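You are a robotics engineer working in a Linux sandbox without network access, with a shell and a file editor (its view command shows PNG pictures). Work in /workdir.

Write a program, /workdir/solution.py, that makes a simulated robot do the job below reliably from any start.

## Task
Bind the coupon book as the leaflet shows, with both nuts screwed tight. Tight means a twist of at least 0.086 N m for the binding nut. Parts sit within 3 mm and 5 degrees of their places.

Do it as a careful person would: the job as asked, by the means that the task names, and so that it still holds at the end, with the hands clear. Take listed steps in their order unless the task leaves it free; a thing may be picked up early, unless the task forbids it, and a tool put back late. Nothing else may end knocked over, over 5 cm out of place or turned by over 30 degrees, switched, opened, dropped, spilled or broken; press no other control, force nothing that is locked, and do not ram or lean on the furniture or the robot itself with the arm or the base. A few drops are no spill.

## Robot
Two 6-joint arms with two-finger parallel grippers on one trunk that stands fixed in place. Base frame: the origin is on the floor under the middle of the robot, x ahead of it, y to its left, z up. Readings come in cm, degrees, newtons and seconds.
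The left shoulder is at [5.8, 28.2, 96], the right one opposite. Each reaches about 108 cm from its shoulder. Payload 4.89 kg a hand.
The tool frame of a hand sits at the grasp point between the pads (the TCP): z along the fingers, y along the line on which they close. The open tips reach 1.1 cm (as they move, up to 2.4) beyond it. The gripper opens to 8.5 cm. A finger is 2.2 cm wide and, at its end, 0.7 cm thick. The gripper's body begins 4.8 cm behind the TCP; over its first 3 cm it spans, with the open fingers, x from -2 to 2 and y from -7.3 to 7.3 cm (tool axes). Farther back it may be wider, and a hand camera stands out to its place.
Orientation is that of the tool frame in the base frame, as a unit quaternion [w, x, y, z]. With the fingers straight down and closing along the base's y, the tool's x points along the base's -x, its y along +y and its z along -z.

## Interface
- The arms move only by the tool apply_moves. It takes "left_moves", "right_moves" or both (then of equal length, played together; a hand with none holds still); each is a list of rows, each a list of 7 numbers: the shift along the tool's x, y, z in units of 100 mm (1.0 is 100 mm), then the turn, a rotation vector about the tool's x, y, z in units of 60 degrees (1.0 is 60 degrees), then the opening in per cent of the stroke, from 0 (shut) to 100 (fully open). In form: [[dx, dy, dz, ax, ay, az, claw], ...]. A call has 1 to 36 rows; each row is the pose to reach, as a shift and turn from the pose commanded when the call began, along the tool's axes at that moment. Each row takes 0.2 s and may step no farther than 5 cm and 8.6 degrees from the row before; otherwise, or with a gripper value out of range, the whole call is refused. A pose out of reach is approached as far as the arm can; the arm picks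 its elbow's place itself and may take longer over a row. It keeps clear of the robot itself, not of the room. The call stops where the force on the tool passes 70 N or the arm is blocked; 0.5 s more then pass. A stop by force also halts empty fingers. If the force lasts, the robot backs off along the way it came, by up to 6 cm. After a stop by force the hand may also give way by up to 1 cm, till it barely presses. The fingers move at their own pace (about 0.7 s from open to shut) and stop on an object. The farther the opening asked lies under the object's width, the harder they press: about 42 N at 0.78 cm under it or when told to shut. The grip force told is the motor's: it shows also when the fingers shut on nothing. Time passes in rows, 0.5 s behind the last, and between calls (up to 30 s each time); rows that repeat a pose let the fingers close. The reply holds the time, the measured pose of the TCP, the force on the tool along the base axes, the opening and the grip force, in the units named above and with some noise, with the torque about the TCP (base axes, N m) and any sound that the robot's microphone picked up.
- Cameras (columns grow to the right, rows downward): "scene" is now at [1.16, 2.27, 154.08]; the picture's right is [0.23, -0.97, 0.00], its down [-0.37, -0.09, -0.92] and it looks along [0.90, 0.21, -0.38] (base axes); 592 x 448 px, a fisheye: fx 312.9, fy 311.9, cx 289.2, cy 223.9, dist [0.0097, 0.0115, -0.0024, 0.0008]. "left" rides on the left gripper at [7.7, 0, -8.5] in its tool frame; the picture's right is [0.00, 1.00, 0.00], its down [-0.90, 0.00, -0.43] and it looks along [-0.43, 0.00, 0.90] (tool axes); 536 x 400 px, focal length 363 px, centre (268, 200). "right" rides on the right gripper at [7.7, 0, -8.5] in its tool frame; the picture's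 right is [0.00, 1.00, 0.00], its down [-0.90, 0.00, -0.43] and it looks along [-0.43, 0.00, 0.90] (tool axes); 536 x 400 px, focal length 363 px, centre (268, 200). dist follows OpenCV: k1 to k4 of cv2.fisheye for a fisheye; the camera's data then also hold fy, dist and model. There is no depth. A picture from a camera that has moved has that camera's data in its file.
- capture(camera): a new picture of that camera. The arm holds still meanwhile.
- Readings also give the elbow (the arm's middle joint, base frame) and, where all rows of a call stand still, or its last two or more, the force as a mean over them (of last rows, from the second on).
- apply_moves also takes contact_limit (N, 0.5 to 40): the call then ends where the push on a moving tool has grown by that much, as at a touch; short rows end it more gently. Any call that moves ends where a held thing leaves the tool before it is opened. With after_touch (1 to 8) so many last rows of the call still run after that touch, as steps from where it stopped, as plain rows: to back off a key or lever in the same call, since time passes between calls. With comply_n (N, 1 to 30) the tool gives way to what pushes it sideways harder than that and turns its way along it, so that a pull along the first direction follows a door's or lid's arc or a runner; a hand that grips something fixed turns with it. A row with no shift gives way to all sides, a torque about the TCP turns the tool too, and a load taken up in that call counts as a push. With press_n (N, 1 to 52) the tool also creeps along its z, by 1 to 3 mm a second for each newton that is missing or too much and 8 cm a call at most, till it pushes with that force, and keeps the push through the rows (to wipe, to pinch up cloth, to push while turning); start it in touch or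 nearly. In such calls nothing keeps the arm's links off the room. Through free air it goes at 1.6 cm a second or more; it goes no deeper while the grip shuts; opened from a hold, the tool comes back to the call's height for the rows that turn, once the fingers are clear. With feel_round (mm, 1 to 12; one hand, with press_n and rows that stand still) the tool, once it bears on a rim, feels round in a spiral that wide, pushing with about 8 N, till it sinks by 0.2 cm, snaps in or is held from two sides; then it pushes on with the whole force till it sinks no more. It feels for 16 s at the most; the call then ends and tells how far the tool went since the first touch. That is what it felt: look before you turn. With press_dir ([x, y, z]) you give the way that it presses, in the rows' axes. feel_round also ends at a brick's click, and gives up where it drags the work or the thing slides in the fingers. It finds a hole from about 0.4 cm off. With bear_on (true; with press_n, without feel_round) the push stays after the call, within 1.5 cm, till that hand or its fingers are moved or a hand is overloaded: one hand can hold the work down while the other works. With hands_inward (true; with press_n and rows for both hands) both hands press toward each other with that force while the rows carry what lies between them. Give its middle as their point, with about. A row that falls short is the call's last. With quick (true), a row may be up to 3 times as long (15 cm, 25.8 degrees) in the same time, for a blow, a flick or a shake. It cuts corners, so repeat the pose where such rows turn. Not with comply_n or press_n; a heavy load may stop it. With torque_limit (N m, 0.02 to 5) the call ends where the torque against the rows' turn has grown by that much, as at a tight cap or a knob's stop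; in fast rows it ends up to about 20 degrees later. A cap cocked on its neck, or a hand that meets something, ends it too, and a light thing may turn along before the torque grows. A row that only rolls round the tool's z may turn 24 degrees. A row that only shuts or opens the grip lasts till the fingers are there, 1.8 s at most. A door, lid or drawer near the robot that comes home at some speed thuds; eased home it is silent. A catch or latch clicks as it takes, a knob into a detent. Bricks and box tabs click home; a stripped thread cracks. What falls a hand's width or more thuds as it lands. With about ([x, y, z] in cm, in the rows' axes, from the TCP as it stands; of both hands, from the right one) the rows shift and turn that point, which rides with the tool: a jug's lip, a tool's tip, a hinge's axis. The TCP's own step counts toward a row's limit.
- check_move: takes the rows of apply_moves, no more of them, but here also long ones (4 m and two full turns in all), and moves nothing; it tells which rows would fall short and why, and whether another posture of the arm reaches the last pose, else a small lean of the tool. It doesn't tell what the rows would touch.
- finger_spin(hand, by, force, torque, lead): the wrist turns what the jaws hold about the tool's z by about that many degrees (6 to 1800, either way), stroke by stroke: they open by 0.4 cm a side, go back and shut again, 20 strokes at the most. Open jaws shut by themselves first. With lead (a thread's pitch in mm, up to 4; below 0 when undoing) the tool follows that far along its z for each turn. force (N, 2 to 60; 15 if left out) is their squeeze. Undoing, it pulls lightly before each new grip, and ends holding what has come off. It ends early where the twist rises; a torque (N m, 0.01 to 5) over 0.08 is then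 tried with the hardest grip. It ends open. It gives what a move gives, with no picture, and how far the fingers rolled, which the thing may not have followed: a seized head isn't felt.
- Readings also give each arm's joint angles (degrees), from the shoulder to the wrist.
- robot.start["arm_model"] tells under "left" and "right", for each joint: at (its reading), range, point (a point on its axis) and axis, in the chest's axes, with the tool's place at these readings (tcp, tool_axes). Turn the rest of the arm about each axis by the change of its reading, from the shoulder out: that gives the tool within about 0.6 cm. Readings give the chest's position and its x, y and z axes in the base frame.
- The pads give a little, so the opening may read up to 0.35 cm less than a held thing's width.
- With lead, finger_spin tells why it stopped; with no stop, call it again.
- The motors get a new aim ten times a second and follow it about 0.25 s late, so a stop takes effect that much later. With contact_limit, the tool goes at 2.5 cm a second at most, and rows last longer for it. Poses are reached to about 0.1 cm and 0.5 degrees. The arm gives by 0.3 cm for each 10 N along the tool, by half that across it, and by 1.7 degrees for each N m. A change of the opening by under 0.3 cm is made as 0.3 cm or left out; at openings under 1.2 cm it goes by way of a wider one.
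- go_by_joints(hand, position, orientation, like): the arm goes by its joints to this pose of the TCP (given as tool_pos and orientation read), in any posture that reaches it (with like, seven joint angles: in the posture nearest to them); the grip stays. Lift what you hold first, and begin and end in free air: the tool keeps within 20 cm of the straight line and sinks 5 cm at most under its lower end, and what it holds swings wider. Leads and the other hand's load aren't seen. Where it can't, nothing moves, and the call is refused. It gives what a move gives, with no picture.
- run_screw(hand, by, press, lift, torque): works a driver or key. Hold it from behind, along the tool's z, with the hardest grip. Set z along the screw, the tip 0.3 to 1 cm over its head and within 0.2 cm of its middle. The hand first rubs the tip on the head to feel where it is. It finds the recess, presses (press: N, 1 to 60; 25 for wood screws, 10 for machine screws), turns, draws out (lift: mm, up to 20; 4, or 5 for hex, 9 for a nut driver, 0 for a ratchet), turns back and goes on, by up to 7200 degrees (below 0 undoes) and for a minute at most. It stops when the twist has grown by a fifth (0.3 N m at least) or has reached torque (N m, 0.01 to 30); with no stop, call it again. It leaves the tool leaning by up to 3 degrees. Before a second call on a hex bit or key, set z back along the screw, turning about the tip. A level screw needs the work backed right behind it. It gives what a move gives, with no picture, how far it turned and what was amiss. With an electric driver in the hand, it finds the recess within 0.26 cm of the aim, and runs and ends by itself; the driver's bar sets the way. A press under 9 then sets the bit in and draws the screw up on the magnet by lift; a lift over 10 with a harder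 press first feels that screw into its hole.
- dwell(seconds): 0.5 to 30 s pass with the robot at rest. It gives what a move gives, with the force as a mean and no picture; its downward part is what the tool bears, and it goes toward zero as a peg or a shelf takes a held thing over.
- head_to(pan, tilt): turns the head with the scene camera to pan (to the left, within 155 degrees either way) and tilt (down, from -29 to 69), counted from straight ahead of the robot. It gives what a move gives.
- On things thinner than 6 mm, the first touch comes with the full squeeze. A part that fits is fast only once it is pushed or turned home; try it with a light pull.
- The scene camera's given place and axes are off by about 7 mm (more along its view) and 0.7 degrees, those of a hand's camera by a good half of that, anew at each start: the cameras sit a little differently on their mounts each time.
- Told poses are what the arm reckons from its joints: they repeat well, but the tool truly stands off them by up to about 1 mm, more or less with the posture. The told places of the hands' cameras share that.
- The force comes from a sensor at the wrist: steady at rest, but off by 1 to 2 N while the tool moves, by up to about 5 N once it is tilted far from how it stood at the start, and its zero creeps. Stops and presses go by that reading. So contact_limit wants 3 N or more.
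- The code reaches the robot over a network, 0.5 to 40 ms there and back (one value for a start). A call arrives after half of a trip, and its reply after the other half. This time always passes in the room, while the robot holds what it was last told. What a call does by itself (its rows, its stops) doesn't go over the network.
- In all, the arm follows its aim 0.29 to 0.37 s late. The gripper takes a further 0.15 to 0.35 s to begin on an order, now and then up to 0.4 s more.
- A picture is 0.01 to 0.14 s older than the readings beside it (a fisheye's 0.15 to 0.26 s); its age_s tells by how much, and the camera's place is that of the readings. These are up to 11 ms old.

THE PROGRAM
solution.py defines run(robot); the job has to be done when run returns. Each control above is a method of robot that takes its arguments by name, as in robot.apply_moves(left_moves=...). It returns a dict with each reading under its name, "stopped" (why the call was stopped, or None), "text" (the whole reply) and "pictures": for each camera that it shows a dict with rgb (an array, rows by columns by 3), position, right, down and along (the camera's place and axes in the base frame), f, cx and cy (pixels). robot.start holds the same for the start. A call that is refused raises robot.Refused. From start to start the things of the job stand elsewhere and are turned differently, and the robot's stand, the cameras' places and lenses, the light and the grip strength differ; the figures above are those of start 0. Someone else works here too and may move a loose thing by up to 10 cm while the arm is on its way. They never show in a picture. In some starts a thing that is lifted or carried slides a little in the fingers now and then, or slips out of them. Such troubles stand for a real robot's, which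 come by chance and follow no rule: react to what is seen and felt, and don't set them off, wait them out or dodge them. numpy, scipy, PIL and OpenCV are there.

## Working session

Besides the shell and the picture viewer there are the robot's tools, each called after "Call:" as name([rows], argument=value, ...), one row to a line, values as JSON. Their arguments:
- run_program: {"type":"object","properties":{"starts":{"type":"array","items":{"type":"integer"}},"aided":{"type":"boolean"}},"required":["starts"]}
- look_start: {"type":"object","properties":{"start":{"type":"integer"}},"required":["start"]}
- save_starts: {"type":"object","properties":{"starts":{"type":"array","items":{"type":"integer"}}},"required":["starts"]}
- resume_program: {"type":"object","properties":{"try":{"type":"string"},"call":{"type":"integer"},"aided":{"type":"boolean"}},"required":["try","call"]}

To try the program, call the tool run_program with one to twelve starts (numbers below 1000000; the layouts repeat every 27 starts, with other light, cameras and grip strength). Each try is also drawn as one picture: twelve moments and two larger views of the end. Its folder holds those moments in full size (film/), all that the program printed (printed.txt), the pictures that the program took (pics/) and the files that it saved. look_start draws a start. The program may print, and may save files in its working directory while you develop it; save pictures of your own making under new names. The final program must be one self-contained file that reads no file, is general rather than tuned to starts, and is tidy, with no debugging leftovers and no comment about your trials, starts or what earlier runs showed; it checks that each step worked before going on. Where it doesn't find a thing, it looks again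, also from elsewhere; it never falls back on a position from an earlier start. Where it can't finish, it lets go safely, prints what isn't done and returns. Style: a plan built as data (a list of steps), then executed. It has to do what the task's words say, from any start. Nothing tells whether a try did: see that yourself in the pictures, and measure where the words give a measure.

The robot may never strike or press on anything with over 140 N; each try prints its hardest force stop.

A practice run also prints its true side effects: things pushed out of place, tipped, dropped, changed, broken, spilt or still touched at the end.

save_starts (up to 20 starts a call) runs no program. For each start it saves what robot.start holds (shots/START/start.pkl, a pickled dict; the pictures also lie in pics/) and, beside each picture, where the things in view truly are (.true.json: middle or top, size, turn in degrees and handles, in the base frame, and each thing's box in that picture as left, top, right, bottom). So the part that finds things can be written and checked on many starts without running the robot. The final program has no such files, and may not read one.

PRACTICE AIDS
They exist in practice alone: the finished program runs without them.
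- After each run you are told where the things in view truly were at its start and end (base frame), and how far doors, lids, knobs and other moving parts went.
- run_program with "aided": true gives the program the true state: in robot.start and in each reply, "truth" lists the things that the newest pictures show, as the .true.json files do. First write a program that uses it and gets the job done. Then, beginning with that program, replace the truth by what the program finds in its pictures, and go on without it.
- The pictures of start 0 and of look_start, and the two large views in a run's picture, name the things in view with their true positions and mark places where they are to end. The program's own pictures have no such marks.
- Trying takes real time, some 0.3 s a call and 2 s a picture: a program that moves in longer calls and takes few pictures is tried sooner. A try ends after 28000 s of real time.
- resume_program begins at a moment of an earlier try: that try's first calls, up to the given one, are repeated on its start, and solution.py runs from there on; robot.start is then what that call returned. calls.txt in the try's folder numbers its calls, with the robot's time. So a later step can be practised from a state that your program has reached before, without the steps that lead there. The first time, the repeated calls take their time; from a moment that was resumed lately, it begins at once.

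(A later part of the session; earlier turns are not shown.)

```bash
cd /workdir; cat src/b_vision.py
```

```text
# ---------------------------------------------------------------- pictures

BOARD_HUE = np.array([0.20, -0.26])


def told_pose(picture):
    pose = shift(*picture["position"])
    pose[:3, :3] = np.array([picture["right"], picture["down"], picture["along"]]).T
    return pose


def hue_of(rgb):
    """Red and blue against green, on a log scale: the same in light and shade."""
    logs = np.log(np.maximum(rgb, 0) + 6)
    return logs[..., ::2] - logs[..., 1:2]


class View:
    """A hand camera's picture, with the colour cast taken out and the hand's own fingers masked."""

    def __init__(self, picture, mount, tool, opening, load=None):
        self.told, self.tool = told_pose(picture), tool
        self.set_mount(mount)
        self.focal, self.centre = picture["f"], np.array([picture["cx"], picture["cy"]])
        self.rgb = cv2.GaussianBlur(np.asarray(picture["rgb"], np.float32), (0, 0), 0.7)
        hue = hue_of(self.rgb)
        self.light = np.log(self.rgb + 6).mean(axis=2)
        brown = (np.abs(hue - BOARD_HUE).max(axis=2) < 0.15) & (self.light > 3.8)
        cast = np.median(hue[brown], axis=0) - BOARD_HUE if brown.mean() > 0.1 else 0.0
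        self.hue = (hue - cast).astype(np.float32)
        self.free = np.zeros(self.light.shape, np.uint8)
        self.free[3:-3, 3:-3] = 1
        for side in (1, -1):
            self.blank(self.free, carry(tool, finger_points(opening) * [1, side, 1]))
        self.free_of_fingers = self.free.copy()
        self.held = load[0] if load else None
        if load:
            self.blank(self.free, carry(tool @ load[1], load[0].corners))

    def set_mount(self, mount):
        self.pose = self.told @ mount
        self.to_camera = inverse(self.pose)

    def project(self, points):
        seen = carry(self.to_camera, points)
        return seen[..., :2] / np.maximum(seen[..., 2:], 1.0) * self.focal + self.centre

    def scale_at(self, point):
        """Pixels to the cm."""
        return self.focal / max(carry(self.to_camera, point)[2], 1.0)

    def on_plane(self, pixels, z):
        rays = np.insert((np.asarray(pixels, float) - self.centre) / self.focal, 2, 1.0, axis=-1)
        rays = rays @ self.pose[:3, :3].T
        return self.pose[:3, 3] + rays * (z - self.pose[2, 3]) / np.minimum(rays[..., 2:], -0.3)

    def blank(self, mask, points):
        hull = cv2.convexHull(np.round(self.project(points)).astype(np.int32))
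        cv2.fillConvexPoly(mask, hull, 0)
        cv2.polylines(mask, [hull], True, 0, 9)

    def shows(self, pixels, thing=None):
        free = self.free_of_fingers if thing is self.held else self.free
        return sample(free, pixels, order=0) > 0

    def likeness(self, hue, spread=0.16):
        return np.exp(-((self.hue - np.float32(hue)) ** 2).sum(axis=2) / (2 * spread ** 2))

    def from_above(self, image, z, cell):
        """The image laid onto the level plane z; also the x and y of its first cell."""
        rows, columns = self.light.shape
        corners = self.on_plane([(0, 0), (columns, 0), (0, rows), (columns, rows)], z)[:, :2]
        low = np.maximum(corners.min(axis=0), self.pose[:2, 3] - 45)
        high = np.minimum(corners.max(axis=0), self.pose[:2, 3] + 45)
        x, y = np.meshgrid(np.arange(low[0], high[0], cell), np.arange(low[1], high[1], cell))
        pixels = self.project(np.dstack([x, y, np.full_like(x, z)])).astype(np.float32)
        return cv2.remap(image.astype(np.float32), pixels, None, cv2.INTER_LINEAR), low


def sample(image, pixels, order=1):
    where = [pixels[..., 1], pixels[..., 0]]
    if image.ndim == 2:
        return map_coordinates(image, where, order=order)
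    return np.stack([map_coordinates(image[..., k], where, order=order) for k in range(image.shape[2])], -1)


# ---------------------------------------------------------------- the parts

HOLES = np.array([[0.0, 5.0, 0.0], [0.0, -5.0, 0.0]])
HOLE_RADIUS = 0.3
POST_RADIUS, POST_HEIGHT = 0.25, 2.5
TIPS = HOLES + POST_HEIGHT * UP


class Plate:
    """A flat part. Its frame lies on its top face, midway between the holes, with x toward the spine."""

    def __init__(self, name, hue, spine, fore, half, thick, tab=None, punched=True):
        self.name, self.hue, self.thick, self.tab, self.punched = name, hue, thick, tab, punched
        self.spine, self.fore, self.half = spine, fore, half
        outline = [(-fore, -half), (spine, -half), (spine, half), (-fore, half)]
        if tab is not None:
            outline += [(-fore, tab + 1.5), (-fore - 0.8, tab + 1.5), (-fore - 0.8, tab - 1.5), (-fore, tab - 1.5)]
        self.outline = np.insert(np.array(outline), 2, 0.0, axis=1)
        self.corners = np.vstack([self.outline, self.outline - thick * UP])
        self.middle = np.array([(spine - fore) / 2, 0.0, -thick / 2])
        points, normals = [], []
        for a, b in zip(self.outline, np.roll(self.outline, -1, axis=0)):
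            length = np.linalg.norm(b - a)
            for along in np.linspace(0.3, length - 0.3, int(length / 0.4)):
                points.append(a + unit(b - a) * along)
                normals.append(np.cross(unit(b - a), UP))
        self.on_hole = np.arange(len(points) + 32 * punched) >= len(points)
        for hole, outward in product(HOLES[:2 * punched], circle(16)):
            points.append(hole + HOLE_RADIUS * outward)
            normals.append(-outward)
        self.points, self.normals = np.array(points), np.array(normals)

    def fore_at(self, y):
        return self.fore + (0.8 if self.tab is not None and abs(y - self.tab) < 2.6 else 0.0)

    def likeness(self, view):
        return view.likeness(self.hue)

    def contour(self, eye, reach):
        """Edge points and their outward directions; a side that faces the eye blurs its edge."""
        facing = (unit(eye - self.points) * self.normals).sum(axis=1)
        use = ((reach > 0.2) | (facing * self.thick < 0.025)) & ((reach < 0.35) | ~self.on_hole)
        return self.points[use], self.normals[use], np.cross(UP, self.normals[use])

    def template(self, yaw, cell):
        """+1 on the part, -1 round it and in its holes, as seen from above."""
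        size = int(9.5 / cell)
        x, y = np.meshgrid(*[np.arange(-size, size + 1) * cell] * 2)
        local = carry(turn(z=-yaw), np.dstack([x, y, 0 * x]))
        inside = np.zeros(x.shape, np.uint8)
        corners = np.round((carry(turn(z=yaw), self.outline)[:, :2] / cell + size) * 16).astype(np.int32)
        cv2.fillPoly(inside, [corners], 1, shift=4)
        band = cv2.dilate(inside, np.ones((5, 5), np.uint8)) - inside
        weights = inside / inside.sum() - band / band.sum()
        in_hole = np.hypot(local[..., 0], np.abs(local[..., 1]) - HOLES[0, 1]) < HOLE_RADIUS
        weights[in_hole] -= 0.15 / in_hole.sum()
        return weights.astype(np.float32)

    def guesses(self, view, z, cell=0.25):
        """The places on the level plane z that look most like the part."""
        likeness = self.likeness(view) * view.free
        if likeness.sum() < 500:
            return []
        image, corner = view.from_above(likeness - 0.3 * view.free, z, cell)
        yaws = np.arange(0, 360, 5)
        scores = np.array([cv2.filter2D(image, -1, self.template(yaw, cell), borderType=cv2.BORDER_CONSTANT)
                           for yaw in yaws])
        found = []
        while len(found) < 4 and scores.max() > 0.35:
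            k, row, column = np.unravel_index(scores.argmax(), scores.shape)
            found.append(shift(*corner + cell * np.array([column, row]), z) @ turn(z=yaws[k]))
            alike = np.abs((yaws - yaws[k] + 180) % 360 - 180) < 90
            scores[alike, max(row - 20, 0):row + 20, max(column - 20, 0):column + 20] = 0
        return found


class Bar(Plate):
    """The bar has the hue of board and table; it is told by its two dark holes."""

    def likeness(self, view):
        return view.likeness(self.hue, 0.12) * (view.light > 3.7)

    def guesses(self, view, z, cell=0.08):
        light, corner = view.from_above(view.light, z, cell)
        wood, _ = view.from_above(self.likeness(view) * view.free, z, cell)
        ring = np.zeros((17, 17), np.uint8)
        cv2.circle(ring, (8, 8), 7, 1)
        depth = cv2.erode(light, ring) - cv2.blur(light, (3, 3))
        dark = (depth > 0.25) & (cv2.filter2D(wood, -1, ring / ring.sum()) > 0.6)
        centres = cv2.connectedComponentsWithStats(dark.astype(np.uint8))[3][1:] * cell + corner
        return [shift(*(a + b) / 2, z) @ turn(z=np.degrees(np.arctan2(*(b - a)[::-1])) - 90)
                for a, b in combinations(centres, 2) if abs(np.linalg.norm(b - a) - 10) < 0.5]


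class Bound(Plate):
    """The bar on the front cover, in the bar's frame, with those edges of both that no nut can hide."""

    def __init__(self, bar, cover):
        super().__init__("book", cover.hue, -bar.fore, cover.fore, cover.half, cover.thick, punched=False)
        self.bar = bar
        self.strip = Plate("book", cover.hue, -bar.fore, cover.fore, cover.half, cover.thick, punched=False)
        of_cover = self.points[:, 0] < -bar.fore - 0.6
        of_bar = np.abs(np.abs(bar.points[:, 1]) - HOLES[0, 1]) > 1.5
        self.points = np.vstack([self.points[of_cover] - bar.thick * UP, bar.points[of_bar]])
        self.normals = np.vstack([self.normals[of_cover], bar.normals[of_bar]])
        self.on_hole = np.zeros(len(self.points), bool)

    def likeness(self, view):
        return np.maximum(self.strip.likeness(view), self.bar.likeness(view))

    def guesses(self, view, z, cell=0.25):
        return [shift(z=self.bar.thick) @ guess for guess in self.strip.guesses(view, z - self.bar.thick, cell)]


PURPLE = (0.21, 0.67)
BACK = Plate("back cover", PURPLE, 0.9, 4.9, 7.6, 0.3, punched=False)
BLUE = Plate("blue coupon", (-0.36, 0.31), 0.8, 4.1, 7.4, 0.2, tab=-5.4)
GREEN = Plate("green coupon", (-0.46, -0.43), 0.8, 4.1, 7.4, 0.2, tab=-1.8)
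YELLOW = Plate("yellow coupon", (0.09, -0.85), 0.8, 4.1, 7.4, 0.2, tab=1.8)
PINK = Plate("pink coupon", (0.38, 0.19), 0.8, 4.1, 7.4, 0.2, tab=5.4)
FRONT = Plate("front cover", PURPLE, 0.9, 4.2, 7.6, 0.3)
BAR = Bar("binding bar", (0.18, -0.28), 0.8, 0.8, 7.4, 0.9)
BOUND = Bound(BAR, FRONT)
HEARTS = np.array([[-2.45, 5.5, 0.0], [-2.45, -5.5, 0.0]])
BOARD = Plate("work board", BOARD_HUE, 15.5, 15.5, 35.0, 0.6, punched=False)
LAYERS = [BACK, BLUE, GREEN, YELLOW, PINK, FRONT, BAR]


def seat_of(plate):
    """The plate's place in the finished book, in the back cover's frame."""
    return shift(z=sum(layer.thick for layer in LAYERS[1:LAYERS.index(plate) + 1]))


# ---------------------------------------------------------------- fitting the parts to pictures

@dataclass
class Edges:
    """Points of a part (in its own frame) and the edges that one picture has for them."""
    view: View
    points: np.ndarray
    pixels: np.ndarray
    across: np.ndarray
    sought: int

    def misses(self, pose):
        return ((self.view.project(carry(pose, self.points)) - self.pixels) * self.across).sum(axis=1)


def trace(thing, view, pose, reach):
    """Look across each expected edge, up to reach, for a sharp change that has the thing's colour inside."""
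    points, normals, tangents = thing.contour(carry(inverse(pose), view.pose[:3, 3]), reach)
    pixels, outward, onward = (view.project(carry(pose, points + 0.01 * way)) for way in (0, normals, tangents))
    across = unit(onward - pixels)[:, ::-1] * [1, -1]
    across *= np.sign(((outward - pixels) * across).sum(axis=1))[:, None]
    shown = view.shows(pixels, thing)
    points, pixels, across = points[shown], pixels[shown], across[shown]
    image, likeness = view.rgb, thing.likeness(view)
    span = max(reach * view.scale_at(pose[:3, 3]), 2.5)
    steps = np.arange(-span - 0.5, span + 0.6, 0.5)
    lines = pixels[:, None] + steps[:, None] * across[:, None]
    change = sample(image, lines + 0.5 * across[:, None]) - sample(image, lines - 0.5 * across[:, None])
    slope = np.linalg.norm(change, axis=-1)
    inner = sample(likeness, lines - 2.5 * across[:, None])
    score = slope * np.minimum(inner * 2, 1) * np.exp(-0.5 * (steps / span) ** 2)
    peak = (slope[:, 1:-1] >= slope[:, :-2]) & (slope[:, 1:-1] > slope[:, 2:])
    score = score[:, 1:-1] * peak
    row, best = np.arange(len(points)), score.argmax(axis=1)
    before, top, after = (slope[row, best + k] for k in range(3))
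    fine = 0.25 * (before - after) / np.minimum(before - 2 * top + after, -1e-6)
    found = pixels + (steps[best + 1] + fine)[:, None] * across
    good = score[row, best] > 4.0
    return Edges(view, points[good], found[good], across[good], len(points))


@dataclass
class Fit:
    pose: np.ndarray
    edges: list

    @property
    def matched(self):
        return sum(int((np.abs(e.misses(self.pose)) < 0.9).sum()) for e in self.edges)

    @property
    def quality(self):
        """The share of the edges in view that lie where the pose puts them."""
        return self.matched / max(sum(e.sought for e in self.edges), 40)


LYING = (5.0, 5.0, 0.1, 0.3, 0.3, 30.0)
ANYHOW = (5.0, 5.0, 1.0, 10.0, 10.0, 30.0)
CLOSE = (0.3, 0.15, 0.08)
WIDE = (0.9, 0.5) + CLOSE


def fit(thing, views, guess, doubt, reaches):
    """Move the guess till the thing's edges lie on those of the views; doubt is how far it may be off."""
    six = np.zeros(6)
    for reach in reaches:
        edges = [trace(thing, view, guess @ from_six(six), reach) for view in views]

        def misses(trial):
            pose = guess @ from_six(trial)
            return np.concatenate([e.misses(pose) for e in edges])

        six = settle(misses, six, np.array(doubt), softness=0.4 + 4 * reach)
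    return Fit(guess @ from_six(six), edges)


def settle(misses, start, doubt, softness):
    """Least squares that discounts stray edges and keeps the unknowns near zero as far as they are in doubt."""
    def residuals(trial):
        off = misses(trial)
        return np.r_[np.sign(off) * softness * np.sqrt(np.log1p((off / softness) ** 2)), 0.7 * trial / doubt]

    return least_squares(residuals, start, method="lm", max_nfev=12 * len(start), xtol=1e-4, ftol=1e-4).x


def best_fit(thing, views, guesses, doubt=ANYHOW, least=0.85):
    """The guess that fits best, or None if none fits well."""
    fits = []
    for guess, reaches in product(guesses, (CLOSE, WIDE)):
        found = fit(thing, views, guess, doubt, reaches)
        if found.quality >= least:
            fits.append(found)
            if found.quality > 0.95 and (guess is guesses[0] or found.matched > 0.8 * len(thing.points)):
                break
    return max(fits, key=lambda found: found.matched * found.quality, default=None)


def find_disc(view, pose, radius, reach, bright):
    """The best match for an even disc in a contrasting rim, near the pose and in its plane: (middle, contrast)."""
    steps = np.linspace(-reach, reach, int(reach / 0.0075) + 1)
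    centres = box_points(steps, steps, (0,))
    glow = np.sqrt(view.rgb[..., :2].mean(axis=2)) * (1 if bright else -1)
    core, inner, outer = (sample(glow, view.project(carry(pose, centres[:, None] + radius * share * circle(16))))
                          for share in (0.3, 0.7, 1.32))
    contrast = np.sort(inner - outer, axis=1)[:, :12].mean(axis=1) - np.hstack([core, inner]).std(axis=1)
    return carry(pose, centres[contrast.argmax()]), contrast.max()


def find_tip(view, point, reach=0.21):
    """The pixel of a post's flat, bright end near the point; None if there is none."""
    middle, contrast = find_disc(view, shift(*point), 0.17, reach, bright=True)
    whole = view.shows(view.project(middle + POST_RADIUS * circle(8)), view.held).all()
    return view.project(middle) if whole and contrast > 0.25 else None


def fit_posts(view, book, posts=(0, 1)):
    """The back cover's pose, set right by the ends of these posts; None unless they all show."""
    if not posts:
        return book
    tips = TIPS[list(posts)]
    pixels = [find_tip(view, tip) for tip in carry(book, tips)]
    if any(pixel is None for pixel in pixels):
        return None

    def misses(six):
        return (view.project(carry(book @ from_six(six), tips)) - pixels).ravel()

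    doubt = (2.0, 2.0, 0.1, 0.01, 0.01, 20.0) if len(pixels) == 2 else (2.0, 2.0, 0.01, 0.01, 0.01, 0.5)
    six = settle(misses, np.zeros(6), np.array(doubt), 5.0)
    return book @ from_six(six) if np.abs(misses(six)).max() < 1.0 else None


# ---------------------------------------------------------------- the nuts

NUT_RADIUS, NUT_HEIGHT = 0.95, 1.2
NUT_PROFILE = ((0.84, -0.6), (0.92, -0.52), (0.92, 0.0), (0.89, 0.46), (0.2, 0.6))


class Nut:
    """A cap nut. Its frame lies in its middle, with z toward the closed top."""
    name = "binding nut"
    corners = np.vstack([radius * circle(36) + height * UP for radius, height in NUT_PROFILE])

    def __init__(self, pose):
        self.pose = pose

    @property
    def middle(self):
        return self.pose[:3, 3]

    @property
    def upright(self):
        return slope_of(self.pose) < 1


def seat_of_nut(post):
    """The place of a nut that is screwed down, in the back cover's frame."""
    return seat_of(BAR) @ shift(*HOLES[post] + NUT_HEIGHT / 2 * UP)


def brass(view):
    """+1 where the picture has the hue of brass, -1 elsewhere."""
    return np.clip((-0.5 - view.hue[..., 1]) / 0.08, -1, 1) - 2.0 * (view.hue[..., 0] < -0.15)


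def brass_spots(view, z, others):
    """The middles of nut-sized brass patches, laid onto the level plane z; others are known yellow shapes."""
    patches = (brass(view) > 0) * view.free
    for points in others:
        view.blank(patches, points)
    patches = cv2.morphologyEx(patches, cv2.MORPH_OPEN, np.ones((3, 3)))
    _, _, stats, centres = cv2.connectedComponentsWithStats(patches)
    spots = view.on_plane(centres[1:], z)
    return [spot for spot, area in zip(spots, stats[1:, cv2.CC_STAT_AREA]) if 1.3 < area / view.scale_at(spot) ** 2 < 5.5]


def brass_outline(view, point):
    """Pixels on the outline of the brass patch that covers the point."""
    radii = np.arange(0.3, 1.8, 0.015) * view.scale_at(point)
    rays = view.project(point) + radii[:, None] * circle(36)[:, None, :2]
    ends = np.cumsum(sample(brass(view), rays), axis=1).argmax(axis=1)
    pixels = rays[np.arange(36), ends]
    return pixels[(ends > 4) & (ends < len(radii) - 5) & view.shows(pixels, view.held)]


def outline_misses(view, pixels, pose):
    """How far, in cm, outline pixels lie outside the silhouette of a nut."""
    directions = circle(72)[:, :2].T
    extent = (view.project(carry(pose, Nut.corners)) @ directions).max(axis=0)
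    return (pixels @ directions - extent).max(axis=1) / view.scale_at(pose[:3, 3])


def fit_nut(outlines, guess, doubt):
    """The pose that fits the outlines, given as (view, pixels), and its mean miss in cm."""
    def misses(trial):
        pose = guess @ from_six([*trial[:5], 0.0])
        return 25 * (np.concatenate([outline_misses(*outline, pose) for outline in outlines]) - trial[5])

    solved = np.zeros(6)
    for softness in (5.0, 1.0):
        solved = settle(misses, solved, np.array([*doubt, 0.02]), softness)
    return guess @ from_six([*solved[:5], 0.0]), np.minimum(np.abs(misses(solved)) / 25, 0.15).mean()


def find_cap(view, pose):
    """Where the middle of a nut shows that is expected at this pose; None if none shows there."""
    outline = brass_outline(view, pose[:3, 3])
    if len(outline) < 18:
        return None
    found, miss = fit_nut([(view, outline)], pose, (1.0, 1.0, 1.0, 0.01, 0.01))
    seen = view.on_plane(view.project(found[:3, 3]), pose[2, 3])
    return seen if miss < 0.07 and np.linalg.norm(seen - pose[:3, 3]) < 0.5 else None


def shape_nut(outlines, middle):
    """The pose of a nut that may stand, lean or lie; None if the outlines are not those of a nut."""
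    free = (1.0, 1.0, 1.0, 60.0, 60.0)
    leans = [turn()] + [turn(z=yaw) @ turn(y=slope) for slope in (45, 90) for yaw in range(0, 360, 90)]
    pose, miss = min((fit_nut(outlines, shift(*middle) @ lean, free) for lean in leans), key=lambda found: found[1])
    if miss > 0.06:
        return None
    ways = [fit_nut(outlines, pose @ turn(x=angle), free) for angle in (0, 180)]
    pose = min(ways, key=lambda way: way[1] - 0.02 * hole_seen(outlines, way[0]))[0]
    if not 13 < slope_of(pose) < 167:
        holed = max(hole_seen(outlines, way[0]) for way in ways)
        pose = fit_nut(outlines, shift(*pose[:3, 3]) @ turn(x=180 * holed), (1.0, 1.0, 1.0, 0.01, 0.01))[0]
    return pose


def hole_seen(outlines, pose):
    """Whether a picture that looks onto the nut's underside shows the dark hole in it."""
    under = pose @ shift(z=-NUT_HEIGHT / 2)
    facing = [view for view, _ in outlines if angle_between(view.pose[:3, 3] - under[:3, 3], -under[:3, 2]) < 65]
    return bool(facing) and np.mean([find_disc(view, under, 0.27, 0.2, bright=False)[1] for view in facing]) > 0.5
```

```bash
cd /workdir; cat src/c_bench.py
```

```text
# ---------------------------------------------------------------- the work place

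DESK_HEIGHT = 74.5
REST_HEIGHT = 0.9


@dataclass
class Roof:
    """The top of an obstacle: a rectangle in the xy plane of a pose, grown by a radius."""
    pose: np.ndarray
    low: tuple = (0.0, 0.0)
    high: tuple = (0.0, 0.0)
    radius: float = 0.0

    def headroom(self, points, margin):
        heights = (points - self.pose[:3, 3]) @ self.pose[:3, 2] / self.pose[2, 2]
        local = ((points - heights[:, None] * UP - self.pose[:3, 3]) @ self.pose[:3, :3])[:, :2]
        outside = np.linalg.norm(local - np.clip(local, self.low, self.high), axis=1)
        return heights[outside < self.radius + margin].min(initial=99.0)


def headroom(points, roofs, margin=0.25):
    """How far the points can sink before one of them meets something."""
    return min(roof.headroom(points, margin) for roof in roofs)


def roofs_of(plate, pose):
    roofs = [Roof(pose, (-plate.fore, -plate.half), (plate.spine, plate.half))]
    if plate.tab is not None:
        roofs.append(Roof(pose, (-plate.fore - 0.8, plate.tab - 1.5), (0.0, plate.tab + 1.5)))
    return roofs


class Bench:
    """The two arms and all that is known of the things before them."""

    def __init__(self, robot):
        self.arms = [Arm(robot, "left"), Arm(robot, "right")]
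        self.active = self.arms[0]
        self.level = DESK_HEIGHT
        self.wall = np.inf
        self.board = None
        self.fixtures = [Roof(shift(z=self.level), radius=np.inf)]
        self.book = None
        self.top = BACK
        self.loose = {}
        self.nuts = []
        self.capped = set()
        self.tight = set()
        self.home = None
        self.failed = []
        self.sweeps = 0
        self.unsure = False

    def stacked(self):
        return LAYERS[:LAYERS.index(self.top) + 1]

    def roofs(self, but=None):
        """All obstacles, but for one loose thing; BACK stands for the whole book."""
        roofs = list(self.fixtures)
        if but is not BACK:
            roofs += [Roof(shift(*tip), radius=POST_RADIUS) for tip in carry(self.book, TIPS)]
            roofs += [Roof(self.book @ shift(*TIPS[post] + NUT_HEIGHT * UP), radius=NUT_RADIUS) for post in self.capped]
            for plate in self.stacked():
                roofs += roofs_of(plate, self.book @ seat_of(plate))
        for plate, pose in self.loose.items():
            roofs += roofs_of(plate, pose) if plate is not but else []
        return roofs + [Roof(shift(*nut.middle + UP * (0.6 if nut.upright else 1.0)), radius=NUT_RADIUS + 0.1)
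                        for nut in self.nuts if nut is not but]

    def yellow_shapes(self, but=None):
        """Point sets round all that has the hue of brass and is neither a loose nut nor the nut on that post."""
        yellow, front = (self.loose.get(plate, self.book @ seat_of(plate)) for plate in (YELLOW, FRONT))
        shapes = [carry(yellow, YELLOW.outline if YELLOW in self.loose else YELLOW.outline[4:])]
        shapes += [carry(front, heart + 1.1 * circle(8)) for heart in HEARTS]
        return shapes + [carry(self.book, Nut.corners + TIPS[post] + 0.3 * UP) for post in self.capped - {but}]

    def use(self, arm):
        """Take the other arm out of the way."""
        if self.active is not arm:
            self.park(self.active)
        self.active = arm
        return arm

    def park(self, arm):
        self.travel(arm, shift(55, 42 * arm.side, self.level + 23) @ tool_turn(90 * arm.side))

    def raised(self, arm, pose):
        """The pose, lifted if need be till the hand and its load clear all that lies on the bench."""
        points = finger_points(arm.opening)
        points = np.vstack([points, points * [1, -1, 1]] + ([carry(arm.load[1], arm.load[0].corners)] if arm.load else []))
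        return shift(z=max(self.level + 4.5 - carry(pose, points)[:, 2].min(), 0.0)) @ pose

    def travel(self, arm, goal):
        """Up, across and down; the hand turns only where it has room before the leaflet."""
        way = [self.raised(arm, arm.aim), self.raised(arm, goal)]
        if np.abs(tool_angles(goal) - tool_angles(arm.aim))[0] > 20:
            way[1:1] = [shift(x=min(self.wall - 13 - pose[0, 3], 0.0)) @ pose for pose in way]
        self.go(arm, *way, goal, step=2.5 if arm.load else 4.5)

    def go(self, arm, *goals, **options):
        stopped = arm.move(*goals, **options)
        self.check_load(arm)
        if stopped:
            raise Trouble(f"the {arm.name} hand was stopped on its way")

    def check_load(self, arm):
        if arm.load and not arm.holds():
            self.lose_load(arm)

    def lose_load(self, arm):
        thing, held = arm.load
        arm.load = None
        if thing in self.loose:
            self.loose[thing] = levelled(arm.pose @ held, self.level + thing.thick)
        else:
            thing.pose = shift(*arm.pose[:2, 3], self.level)
        raise Trouble(f"the {thing.name} slipped out of the fingers")

    def look_from(self, arm, orientation, point, seen_at):
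        """A picture with the point near seen_at (right, down, along), as far as reach and room allow."""
        pose = self.raised(arm, arm.drawn_in(arm.aimed(orientation, point, seen_at)))
        while headroom(carry(pose, hand_points(arm.asked)), self.fixtures) < 1.0:
            pose = shift(x=-0.5) @ pose
        self.travel(self.use(arm), pose)
        return arm.look()

    def look_at(self, arm, point, distance):
        """A picture of the point from about this far, with the camera looking nearly straight down."""
        arm.asked = STROKE
        return self.look_from(arm, tool_turn(90 * arm.side, 20), point, (0.0, -0.1 * distance, distance))

    def nearest_arm(self, point):
        """The arm at work if it is well placed to look at the point, else the better placed one."""
        return min(self.arms, key=lambda arm: np.linalg.norm(point - arm.shoulder) - 6 * (arm is self.active))


# ---------------------------------------------------------------- finding things

def sweep(bench):
    """Pictures of the whole desk from above, by arm; each sweep is made from other places than the last."""
    x, y = ((82.0, -9.0), (75.0, -4.0), (86.0, -14.0))[bench.sweeps % 3]
    bench.sweeps += 1
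    return {arm: [bench.look_at(arm, np.array([x, y + aside * arm.side, bench.level]), 38.0) for aside in (38, 23, 8)]
            for arm in bench.arms}


def all_of(views):
    return sum(views.values(), [])


def spot(plate, views, guesses_in, least):
    """The best fit of a plate that lies level anywhere in the views and shows an edge on every side, or None."""
    def whole(found):
        edges = trace(plate, found.edges[0].view, found.pose, 0.3)
        return len(edges.points) > (least - 0.05) * edges.sought

    fits = [best_fit(plate, [view], [guess], (5.0, 5.0, 0.5, 1.5, 1.5, 30.0), least)
            for view in views for guess in guesses_in(view)]
    return max(filter(whole, filter(None, fits)), key=lambda found: found.matched, default=None)


def spot_loose(bench, plate, views):
    return spot(plate, views, lambda view: plate.guesses(view, bench.level + 0.9), 0.7 if plate is BAR else 0.85)


def face_of(top):
    """What shows of a book with this layer on top."""
    return BOUND if top is BAR else top


def top_guesses(bench, view, top):
    """Where the top layer of the book may lie in the picture."""
    return face_of(top).guesses(view, bench.level + BACK.thick + seat_of(top)[2, 3])


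def calibrate(bench, arm, plate, pose):
    """Find how the hand's camera really sits, from four pictures of a card and a touch on it."""
    side, edges = arm.side, []
    arm.asked = STROKE
    for yaw, tilt, seen_at in ((90 * side, 15, (-7 * side, -4, 27)), (-90 * side, 0, (0, -2, 19)),
                               (0, 0, (0, -2.5, 17)), (90 * side, 25, (0, -2, 19))):
        view = bench.look_from(arm, tool_turn(yaw, tilt), carry(pose, plate.middle), seen_at)
        found = best_fit(plate, [view], [pose] + plate.guesses(view, pose[2, 3]))
        if found is None or np.linalg.norm(found.pose[:2, 3] - pose[:2, 3]) > 3.0:
            raise Trouble(f"the {plate.name} is no longer where it was seen")
        edges += found.edges

    def misses(trial, touched=None):
        card = pose @ from_six(trial[6:])
        for each in edges:
            each.view.set_mount(from_six(trial[:6]))
        height = [] if touched is None else [100 * carry(inverse(card), touched)[2]]
        return np.concatenate([each.misses(card) for each in edges] + [height])

    doubt = np.array([0.3, 0.3, 0.3, 0.4, 0.4, 0.4, 5.0, 5.0, 1.0, 0.5, 0.5, 30.0])
    solved = settle(misses, np.zeros(12), doubt, 3.0)
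    if np.median(np.abs(misses(solved))) > 0.6:
        raise Trouble(f"the {plate.name} moved while it was being measured")
    arm.asked = 1.5
    touched = touch(bench, arm, carry(pose @ from_six(solved[6:]), plate.middle * [1, 1, 0]), 90 * side)
    solved = settle(lambda trial: misses(trial, touched), solved, doubt, 30.0)
    arm.mount, arm.calibrated = from_six(solved[:6]), True


def touch(bench, arm, point, yaw):
    """Where the finger tips meet the surface that is expected at the point."""
    onto = shift(*point + tip_reach(arm.asked) * UP) @ tool_turn(yaw)
    bench.travel(arm, shift(z=0.9) @ onto)
    if not arm.feel(shift(z=-0.6) @ onto, force=3.0, step=0.1):
        raise Trouble("the fingers found nothing to touch")
    return carry(arm.pose, (0, 0, tip_reach(arm.opening)))


def note_plates(bench, views):
    for plate in LAYERS[len(bench.stacked()):]:
        found = spot_loose(bench, plate, views)
        if found:
            bench.loose[plate] = found.pose


def nut_spots(bench, view):
    spots = brass_spots(view, bench.level + NUT_HEIGHT / 2, bench.yellow_shapes())
    return [spot for spot in spots if spot[0] < bench.wall and abs(spot[1] - bench.board[1, 3]) < BOARD.half + 8]


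def note_nuts(bench, views):
    spots = [spot for view in views for spot in nut_spots(bench, view)]
    bench.nuts = []
    while spots:
        near = np.linalg.norm(np.array(spots) - spots[0], axis=1) < 1.4
        bench.nuts.append(Nut(shift(*np.array(spots)[near].mean(axis=0))))
        spots = list(np.array(spots)[~near])


def note_fixtures(bench, views, middle):
    """The table, the board on it, the rests under the raised cards and the leaflet behind."""
    spread = np.vstack([middle] + [carry(pose, plate.outline) for plate, pose in bench.loose.items() if plate is not BAR])
    board = max((fit(BOARD, views, shift(*guess[:2], bench.level), LYING, (reach,) + WIDE)
                 for guess, reach in ((middle, 1.5), ((spread.min(axis=0) + spread.max(axis=0)) / 2, 3.0))),
                key=lambda found: found.matched)
    bench.board = board.pose
    table = bench.level - BOARD.thick * (board.quality > 0.4)
    bench.fixtures = [Roof(shift(z=table), radius=np.inf)] + roofs_of(BOARD, bench.board)
    for plate, pose in bench.loose.items():
        if pose[2, 3] - plate.thick > bench.level + REST_HEIGHT / 2:
            under = levelled(pose, bench.level + REST_HEIGHT)
            bench.fixtures += [Roof(under, (-4.1, y - 0.4), (0.2, y + 0.4)) for y in (-4.0, 4.0)]
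    white = np.vstack([view.on_plane(np.argwhere((np.abs(view.hue).max(axis=2) < 0.08) & (view.light > 4.6)
                                                 & (view.free > 0))[:, ::-1], table) for view in views])
    across, along = carry(inverse(bench.board), white).T[:2]
    behind = white[(across > BOARD.spine) & (np.abs(along) < 20), 0]
    bench.wall = np.percentile(behind, 1) if len(behind) > 300 else bench.board[0, 3] + BOARD.spine + 4.0
    bench.fixtures.append(Roof(shift(bench.wall, 0, table) @ turn(y=-75), (0.0, -99.0), (40.0, 99.0)))


def survey(bench):
    """Find every part, and the true seats of both hand cameras."""
    for arm in bench.arms:
        bench.park(arm)
    views = sweep(bench)
    for arm in bench.arms[::-1]:
        if not arm.calibrated:
            cards = [(plate, spot_loose(bench, plate, views[arm])) for plate in LAYERS[1:-1]]
            cards = [(plate, found.pose) for plate, found in cards if found]
            if not cards:
                raise Trouble(f"the {arm.name} hand's camera sees no card")
            calibrate(bench, arm, *min(cards, key=lambda card: np.linalg.norm(card[1][:3, 3] - arm.shoulder)))
        for view in views[arm]:
            view.set_mount(arm.mount)
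    views = all_of(views)
    note_book(bench, views, BACK)
    middle = carry(bench.book, BACK.middle)
    find_book(bench)
    bench.level = bench.book[2, 3] - BACK.thick
    note_plates(bench, views)
    note_fixtures(bench, views, middle)
    note_nuts(bench, views)


def note_book(bench, views, top):
    found = spot(face_of(top), views, lambda view: top_guesses(bench, view, top), 0.85 if top is BACK else 0.7)
    if found is None:
        raise Trouble("the book is not in sight")
    bench.book = levelled(found.pose, bench.level + BACK.thick)


def measure_book(bench, view, posts, top, anywhere=False):
    """Put the book where its top layer and these posts show, bare or with a nut; False if they don't."""
    seat = seat_of(top)
    believed = levelled(bench.book, bench.level + BACK.thick) @ seat
    doubt = (5.0, 5.0, 0.003, 0.03, 0.03, 30.0) if top is BAR else (5.0, 5.0, 0.2, 0.3, 0.3, 30.0)
    for guess in [believed] + (top_guesses(bench, view, top) if anywhere else []):
        found = best_fit(face_of(top), [view], [guess], doubt, least=0.6)
        if found is None:
            continue
        rough = levelled(found.pose, found.pose[2, 3]) @ inverse(seat)
        capped = {post for post in posts if top is BAR and find_cap(view, rough @ seat_of_nut(post)) is not None}
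        bare = set(posts) - capped
        book = fit_posts(view, rough, sorted(bare))
        if book is None and top is BACK:
            book = fit_posts(view, rough @ shift(BACK.spine - BACK.fore) @ turn(z=180))
        if book is None and top is BAR and len(posts) == 2 and found.quality > 0.7:
            book = rough
        if book is not None and not bare & bench.tight:
            bench.book, bench.capped = book, (bench.capped | capped) - bare
            return True
    return False


def look_at_book(bench, top, arm=None, distance=20.5, nearer=0.0):
    middle = carry(bench.book @ seat_of(top), BACK.middle) - [nearer, 0.0, 0.0]
    return bench.look_at(arm or bench.nearest_arm(middle), middle, distance)


def find_book(bench, arm=None, top=None):
    """Look for the book where it was, then from higher up, from in front, and all over the desk."""
    top, believed = top or bench.top, bench.book
    with suppress(Trouble):
        for distance, nearer in ((20.5, 0), (32.0, 0), (21.5, 0), (21.5, 4), (None, 0), (20.5, 0), (20.5, 4)):
            if distance is None:
                note_book(bench, all_of(sweep(bench)), top)
                continue
            view, posts = look_at_book(bench, top, arm, distance, nearer), (0, 1) if distance < 25 else ()
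            if measure_book(bench, view, posts, top, anywhere=True) and posts:
                return view
    bench.book = believed
    raise Trouble("the book is not in sight")


def see_plate(bench, plate, view):
    """Update the place of a loose plate from one picture; False if it doesn't show there."""
    believed = bench.loose[plate]
    found = best_fit(plate, [view], [believed], least=0.9)
    if found is None:
        level = plate.guesses(view, bench.level + plate.thick + 0.5)
        leaning = [guess @ lean for guess in level[:2] for lean in (turn(x=9), turn(x=-9), turn(y=15), turn(y=-15))]
        found = best_fit(plate, [view], level + leaning, least=0.8)
    if found:
        bench.loose[plate] = found.pose
    return found is not None


def find_plate(bench, plate):
    """Look for a loose plate where it was, then from higher up, then all over the desk."""
    for distance in (20.0, 32.0, None, 20.0):
        if distance is None:
            note_plates(bench, all_of(sweep(bench)))
        elif plate in bench.loose:
            middle = carry(bench.loose[plate], plate.middle)
            if see_plate(bench, plate, bench.look_at(bench.nearest_arm(middle), middle, distance)):
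                return
    raise Trouble(f"the {plate.name} is not in sight")
```

```bash
cd /workdir; cat src/d_stack.py
```

```text
# ---------------------------------------------------------------- stacking the plates

GAP = 0.55
PINCH = 0.5


@dataclass
class Grip:
    """A way to take a plate by its long edges: the tool's pose in the plate's frame."""
    arm: Arm
    tool: np.ndarray
    width: float
    style: tuple
    grounded: bool


def grip_pose(plate, end, tilt, offset, roll, depth):
    """The camera is toward that end; the fingers are offset the other way and reach depth under the top face."""
    width = plate.spine + plate.fore_at(-end * offset)
    lean, sunk = np.radians(max(abs(tilt), 0.1)), max(depth - plate.thick / 2, 0.05)
    behind, ahead = sunk * np.tan(lean), min(sunk / np.tan(lean), 2.2 / np.cos(lean) - sunk * np.tan(lean))
    way = 1 if tilt >= 0 else -1
    middle = shift(plate.spine - width / 2, 0.0, -plate.thick / 2) @ turn(y=roll)
    corner = shift(0.0, -end * (offset + way * (ahead - behind) / 2), -sunk) @ turn(x=end * tilt)
    return middle @ corner @ tool_turn(-90 * end) @ shift(1.1 * way, 0, -tip_reach(width)), width


def hand_room(tool, width, roofs):
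    """The headroom of the hand as it shuts on, or lets go of, a thing of this width."""
    return headroom(carry(tool, np.vstack([hand_points(width), hand_points(width + 2 * GAP)])), roofs)


def seat_for(bench, plate, held, arm):
    """Where the plate is to go; the bar fits either way round."""
    seats = [bench.book @ seat_of(plate) @ turn(z=yaw) for yaw in ((0, 180) if plate is BAR else (0,))]
    return min(seats, key=lambda seat: abs(tool_angles(seat @ inverse(held))[0] - 90 * arm.side))


def grips_on(bench, plate, pose, roll):
    """The grips with this roll that have room where the plate lies, as (cost, style, tool, width, grounded)."""
    roofs = bench.roofs(but=plate)
    for end, tilt, offset in product((1, -1), (15, 0, 25, 35, -10, 45), (1.8, 0.0, 3.0, -1.2, 4.5, -3.0)):
        if plate.tab is not None and 1.0 < abs(-end * offset - plate.tab) < 2.9:
            continue
        full = plate.thick + (0.6 if plate is not BAR else -0.12)
        tool, width = grip_pose(plate, end, tilt, offset, roll, full)
        room = hand_room(pose @ tool, width, roofs)
        depth = full + min(room, 0.0)
        bite = depth - width / 2 * np.sin(np.radians(abs(roll)))
        if bite > min(plate.thick - 0.12, 0.4):
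            cost = 4 * (full - bite) + 0.03 * abs(tilt - (15 if room > -0.4 else 0)) + 0.25 * abs(offset - 1.8)
            yield cost, (plate, end, tilt, offset, roll), *grip_pose(plate, end, tilt, offset, roll, depth), room < 0


def choose_grip(bench, plate, pose, goal=None):
    """The best grip that works both where the plate lies and at its goal (if none is given, on the posts)."""
    options, roofs = [], bench.roofs(but=plate)
    for roll in (0, 6, -6, 12, -12, 20, -20):
        for (cost, style, tool, width, grounded), arm in product(grips_on(bench, plate, pose, roll), bench.arms):
            take = pose @ tool
            give = (seat_for(bench, plate, inverse(tool), arm) if goal is None else goal) @ tool
            if arm.reaches(take) and arm.reaches(give) and hand_room(give, width, roofs) > -0.95:
                spare = FULL_STRETCH - max(arm.stretch(take), arm.stretch(give))
                cost += (0.4 * max(3 - spare, 0) + 0.002 * abs(tool_angles(give)[0] - 90 * arm.side)
                         + 0.02 * abs(pose[1, 3] - arm.shoulder[1]) + 0.6 * bench.failed.count(style))
                options.append((cost, Grip(arm, tool, width, style, grounded)))
        if options:
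            return min(options, key=lambda option: option[0])[1]
    return None


def see_load(bench, arm, view):
    """Tell from the picture how the held plate sits in the fingers now."""
    plate, held = arm.load
    swung = [turn(y=angle) @ held for angle in (0, 7, -7, 15, -15)]
    slid = [shift(x, 0, z) @ held for x, z in ((0, 0.6), (0.5, 0), (-0.5, 0), (1.0, 0), (-1.0, 0))]
    found = best_fit(plate, [view], [view.tool @ guess for guess in swung + slid], least=0.7)
    if found is None:
        arm.follow([arm.aim] * 2)
        bench.check_load(arm)
        raise Trouble(f"the {plate.name} is not held as it should be")
    arm.load = (plate, inverse(view.tool) @ found.pose)
    return view


def close_on(bench, arm, tool, width, grounded, name):
    """Sink the open fingers round a thing and pinch it."""
    arm.asked = width + 2 * GAP
    bench.go(arm, shift(z=1.6) @ tool, settle=3)
    arm.feel(shift(z=-0.4 * grounded) @ tool, step=0.2 if grounded else 0.4)
    if arm.pose[2, 3] > tool[2, 3] + 0.4:
        raise Trouble(f"the fingers met something beside the {name}")
    arm.set_fingers(width - PINCH)
    if not arm.holds() or abs(arm.opening - width) > 0.4:
        raise Trouble(f"the fingers missed the {name}")


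def pick_plate(bench, plate):
    """Take a loose plate by its long edges and lift it; returns the arm that has it."""
    for _ in range(4):
        grip = choose_grip(bench, plate, bench.loose[plate]) if plate in bench.loose else None
        if grip is None:
            find_plate(bench, plate)
            continue
        arm, believed = bench.use(grip.arm), bench.loose[plate]
        arm.asked = grip.width + 3.0
        bench.travel(arm, shift(z=6.0) @ believed @ grip.tool)
        if not see_plate(bench, plate, arm.look()):
            find_plate(bench, plate)
        elif np.abs(carry(bench.loose[plate], HOLES) - carry(believed, HOLES)).max() < 0.3:
            break
    else:
        raise Trouble(f"no hand can get at the {plate.name}")
    bench.failed.append(grip.style)
    close_on(bench, arm, bench.loose[plate] @ grip.tool, grip.width, grip.grounded, plate.name)
    arm.load = (plate, inverse(arm.pose) @ bench.loose[plate])
    bench.go(arm, bench.raised(arm, arm.aim), step=1.2)
    see_load(bench, arm, arm.look())
    bench.failed.remove(grip.style)
    return arm


def let_go(bench, arm):
    arm.load = None
    arm.set_fingers(arm.opening + 2 * GAP)
    bench.go(arm, shift(z=1.0) @ arm.aim, step=0.5, settle=0)
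    bench.go(arm, bench.raised(arm, shift(z=4.0) @ arm.aim), step=1.5)


def set_down(bench, arm, pose):
    """Lower the load at the pose till it or the fingers touch, and let go of it."""
    tool = pose @ inverse(arm.load[1])
    bench.travel(arm, shift(z=1.5) @ tool)
    arm.feel(shift(z=-0.3) @ tool, force=3.0, step=0.2)
    let_go(bench, arm)


def align(bench, arm, height):
    """Bring the holes of the held plate over the posts, its underside this far above their ends."""
    plate, held = arm.load
    seat = seat_for(bench, plate, held, arm)
    wanted = placed(seat, carry(bench.book, (0, 0, POST_HEIGHT + height + plate.thick)))
    for _ in range(3):
        bench.go(arm, wanted @ inverse(held), step=1.0)
        see_load(bench, arm, arm.look())
        held = arm.load[1]
        if np.linalg.norm(carry(inverse(wanted) @ arm.pose @ held, HOLES)[:, :2] - HOLES[:, :2], axis=1).max() < 0.06:
            return


def stir_down(arm, goal):
    """Sink to the goal, stirring lightly where the rim of a hole comes to rest on a post; False if it stays up."""
    for radius in (0.12, 0.2):
        if not arm.feel(goal, force=3.0, step=0.15):
            return True
        if not arm.holds():
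            return False
        sinking = arm.pose[2, 3] - goal[2, 3] - np.linspace(0.05, 0.2, 17)
        ways = np.vstack([circle(8), circle(8), np.zeros(3)]) * radius + sinking[:, None] * UP
        arm.follow([shift(*way) @ goal for way in ways], contact_limit=8.0)
    return not arm.feel(goal, force=3.0, step=0.15)


def thread(bench, arm):
    """Lower the held plate over both posts and let it go just above the stack."""
    plate, held = arm.load
    tool = seat_for(bench, plate, held, arm) @ inverse(held)
    aside = np.sign(tool[:3, 1] @ bench.book[:3, 0]) * (7.2 if plate is not BAR else 4.5)
    view = bench.look_from(arm, tool, carry(bench.book, 2 * UP), (aside, -3.7, 19.5))
    if not measure_book(bench, see_load(bench, arm, view), (0, 1), bench.top):
        raise Trouble("the posts are not where they were")
    bench.go(arm, shift(z=POST_HEIGHT + 1.5 + plate.thick - seat_of(plate)[2, 3])
             @ seat_for(bench, plate, held, arm) @ inverse(arm.load[1]), step=2.0, settle=0)
    align(bench, arm, 0.3)
    before = arm.load[1]
    entered = stir_down(arm, shift(z=-0.8) @ arm.aim)
    bench.check_load(arm)
    see_load(bench, arm, arm.look())
    held = arm.load[1]
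    if not entered or np.abs(carry(held, HOLES) - carry(before, HOLES)).max() > 0.25:
        raise Trouble(f"the {plate.name} caught on a post")
    tool = seat_for(bench, plate, held, arm) @ inverse(held)
    tool = shift(z=max(0.1, 0.12 - hand_room(tool, arm.opening, bench.roofs(but=plate)))) @ tool
    arm.feel(tool, force=3.0, step=0.2)
    let_go(bench, arm)


def is_seated(bench, plate, view):
    """Whether the picture shows the plate lying in its place on the posts."""
    seat = bench.book @ seat_of(plate)
    found = best_fit(plate, [view], [seat], (5.0, 5.0, 1.0, 3.0, 3.0, 30.0), least=0.8)
    if found is None:
        return False
    book = fit_posts(view, levelled(found.pose, bench.book[2, 3]))
    if book is None:
        return False
    bench.book = book
    off = carry(inverse(book @ seat_of(plate)) @ found.pose, HOLES) - HOLES
    return (np.abs(off) < (0.25, 0.25, 0.35)).all()


def seated_after_all(bench, plate):
    """Find the book anew after trouble; True if the plate lies in its place on it."""
    if is_seated(bench, plate, look_at_book(bench, plate)):
        return True
    for top in (bench.top, plate):
        with suppress(Trouble):
            return is_seated(bench, plate, find_book(bench, top=top))
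    return False


def stack_plate(bench, plate):
    """Put one plate on the posts and see that it lies there."""
    if not (bench.unsure and seated_after_all(bench, plate)):
        arm = pick_plate(bench, plate)
        thread(bench, arm)
        bench.loose[plate] = bench.book @ seat_of(plate)
        if not is_seated(bench, plate, look_at_book(bench, plate, arm)):
            raise Trouble(f"the {plate.name} does not lie on the posts")
    bench.loose.pop(plate, None)
    bench.top = plate


def slide_book(bench, goal):
    """Take the book by the middle of its bar and slide it over the board."""
    options = []
    for arm, end, tilt in product(bench.arms, (1, -1), (0, 15, 30, 45)):
        grip = seat_of(BAR) @ grip_pose(BAR, end, tilt, 0.0, 0.0, BAR.thick - 0.25)[0]
        tools = [bench.book @ grip, goal @ grip]
        if all(arm.reaches(tool) and hand_room(tool, BAR.spine + BAR.fore, bench.fixtures) > 0 for tool in tools):
            spare = FULL_STRETCH - max(arm.stretch(tool) for tool in tools)
            options.append((0.02 * tilt + 0.4 * max(3 - spare, 0) + 0.5 * (arm is not bench.active), arm, grip))
    if not options:
        raise Trouble("no hand can slide the book")
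    _, arm, grip = min(options, key=lambda option: option[0])
    find_book(bench, arm)
    arm.asked = BAR.spine + BAR.fore + 2 * GAP
    bench.travel(arm, shift(z=4.0) @ bench.book @ grip)
    close_on(bench, arm, bench.book @ grip, BAR.spine + BAR.fore, False, BAR.name)
    held = inverse(arm.pose) @ bench.book
    bench.go(arm, levelled(goal, bench.book[2, 3]) @ inverse(held), step=0.4)
    bench.book = levelled(arm.pose @ held, bench.book[2, 3])
    let_go(bench, arm)
    find_book(bench, arm)
```

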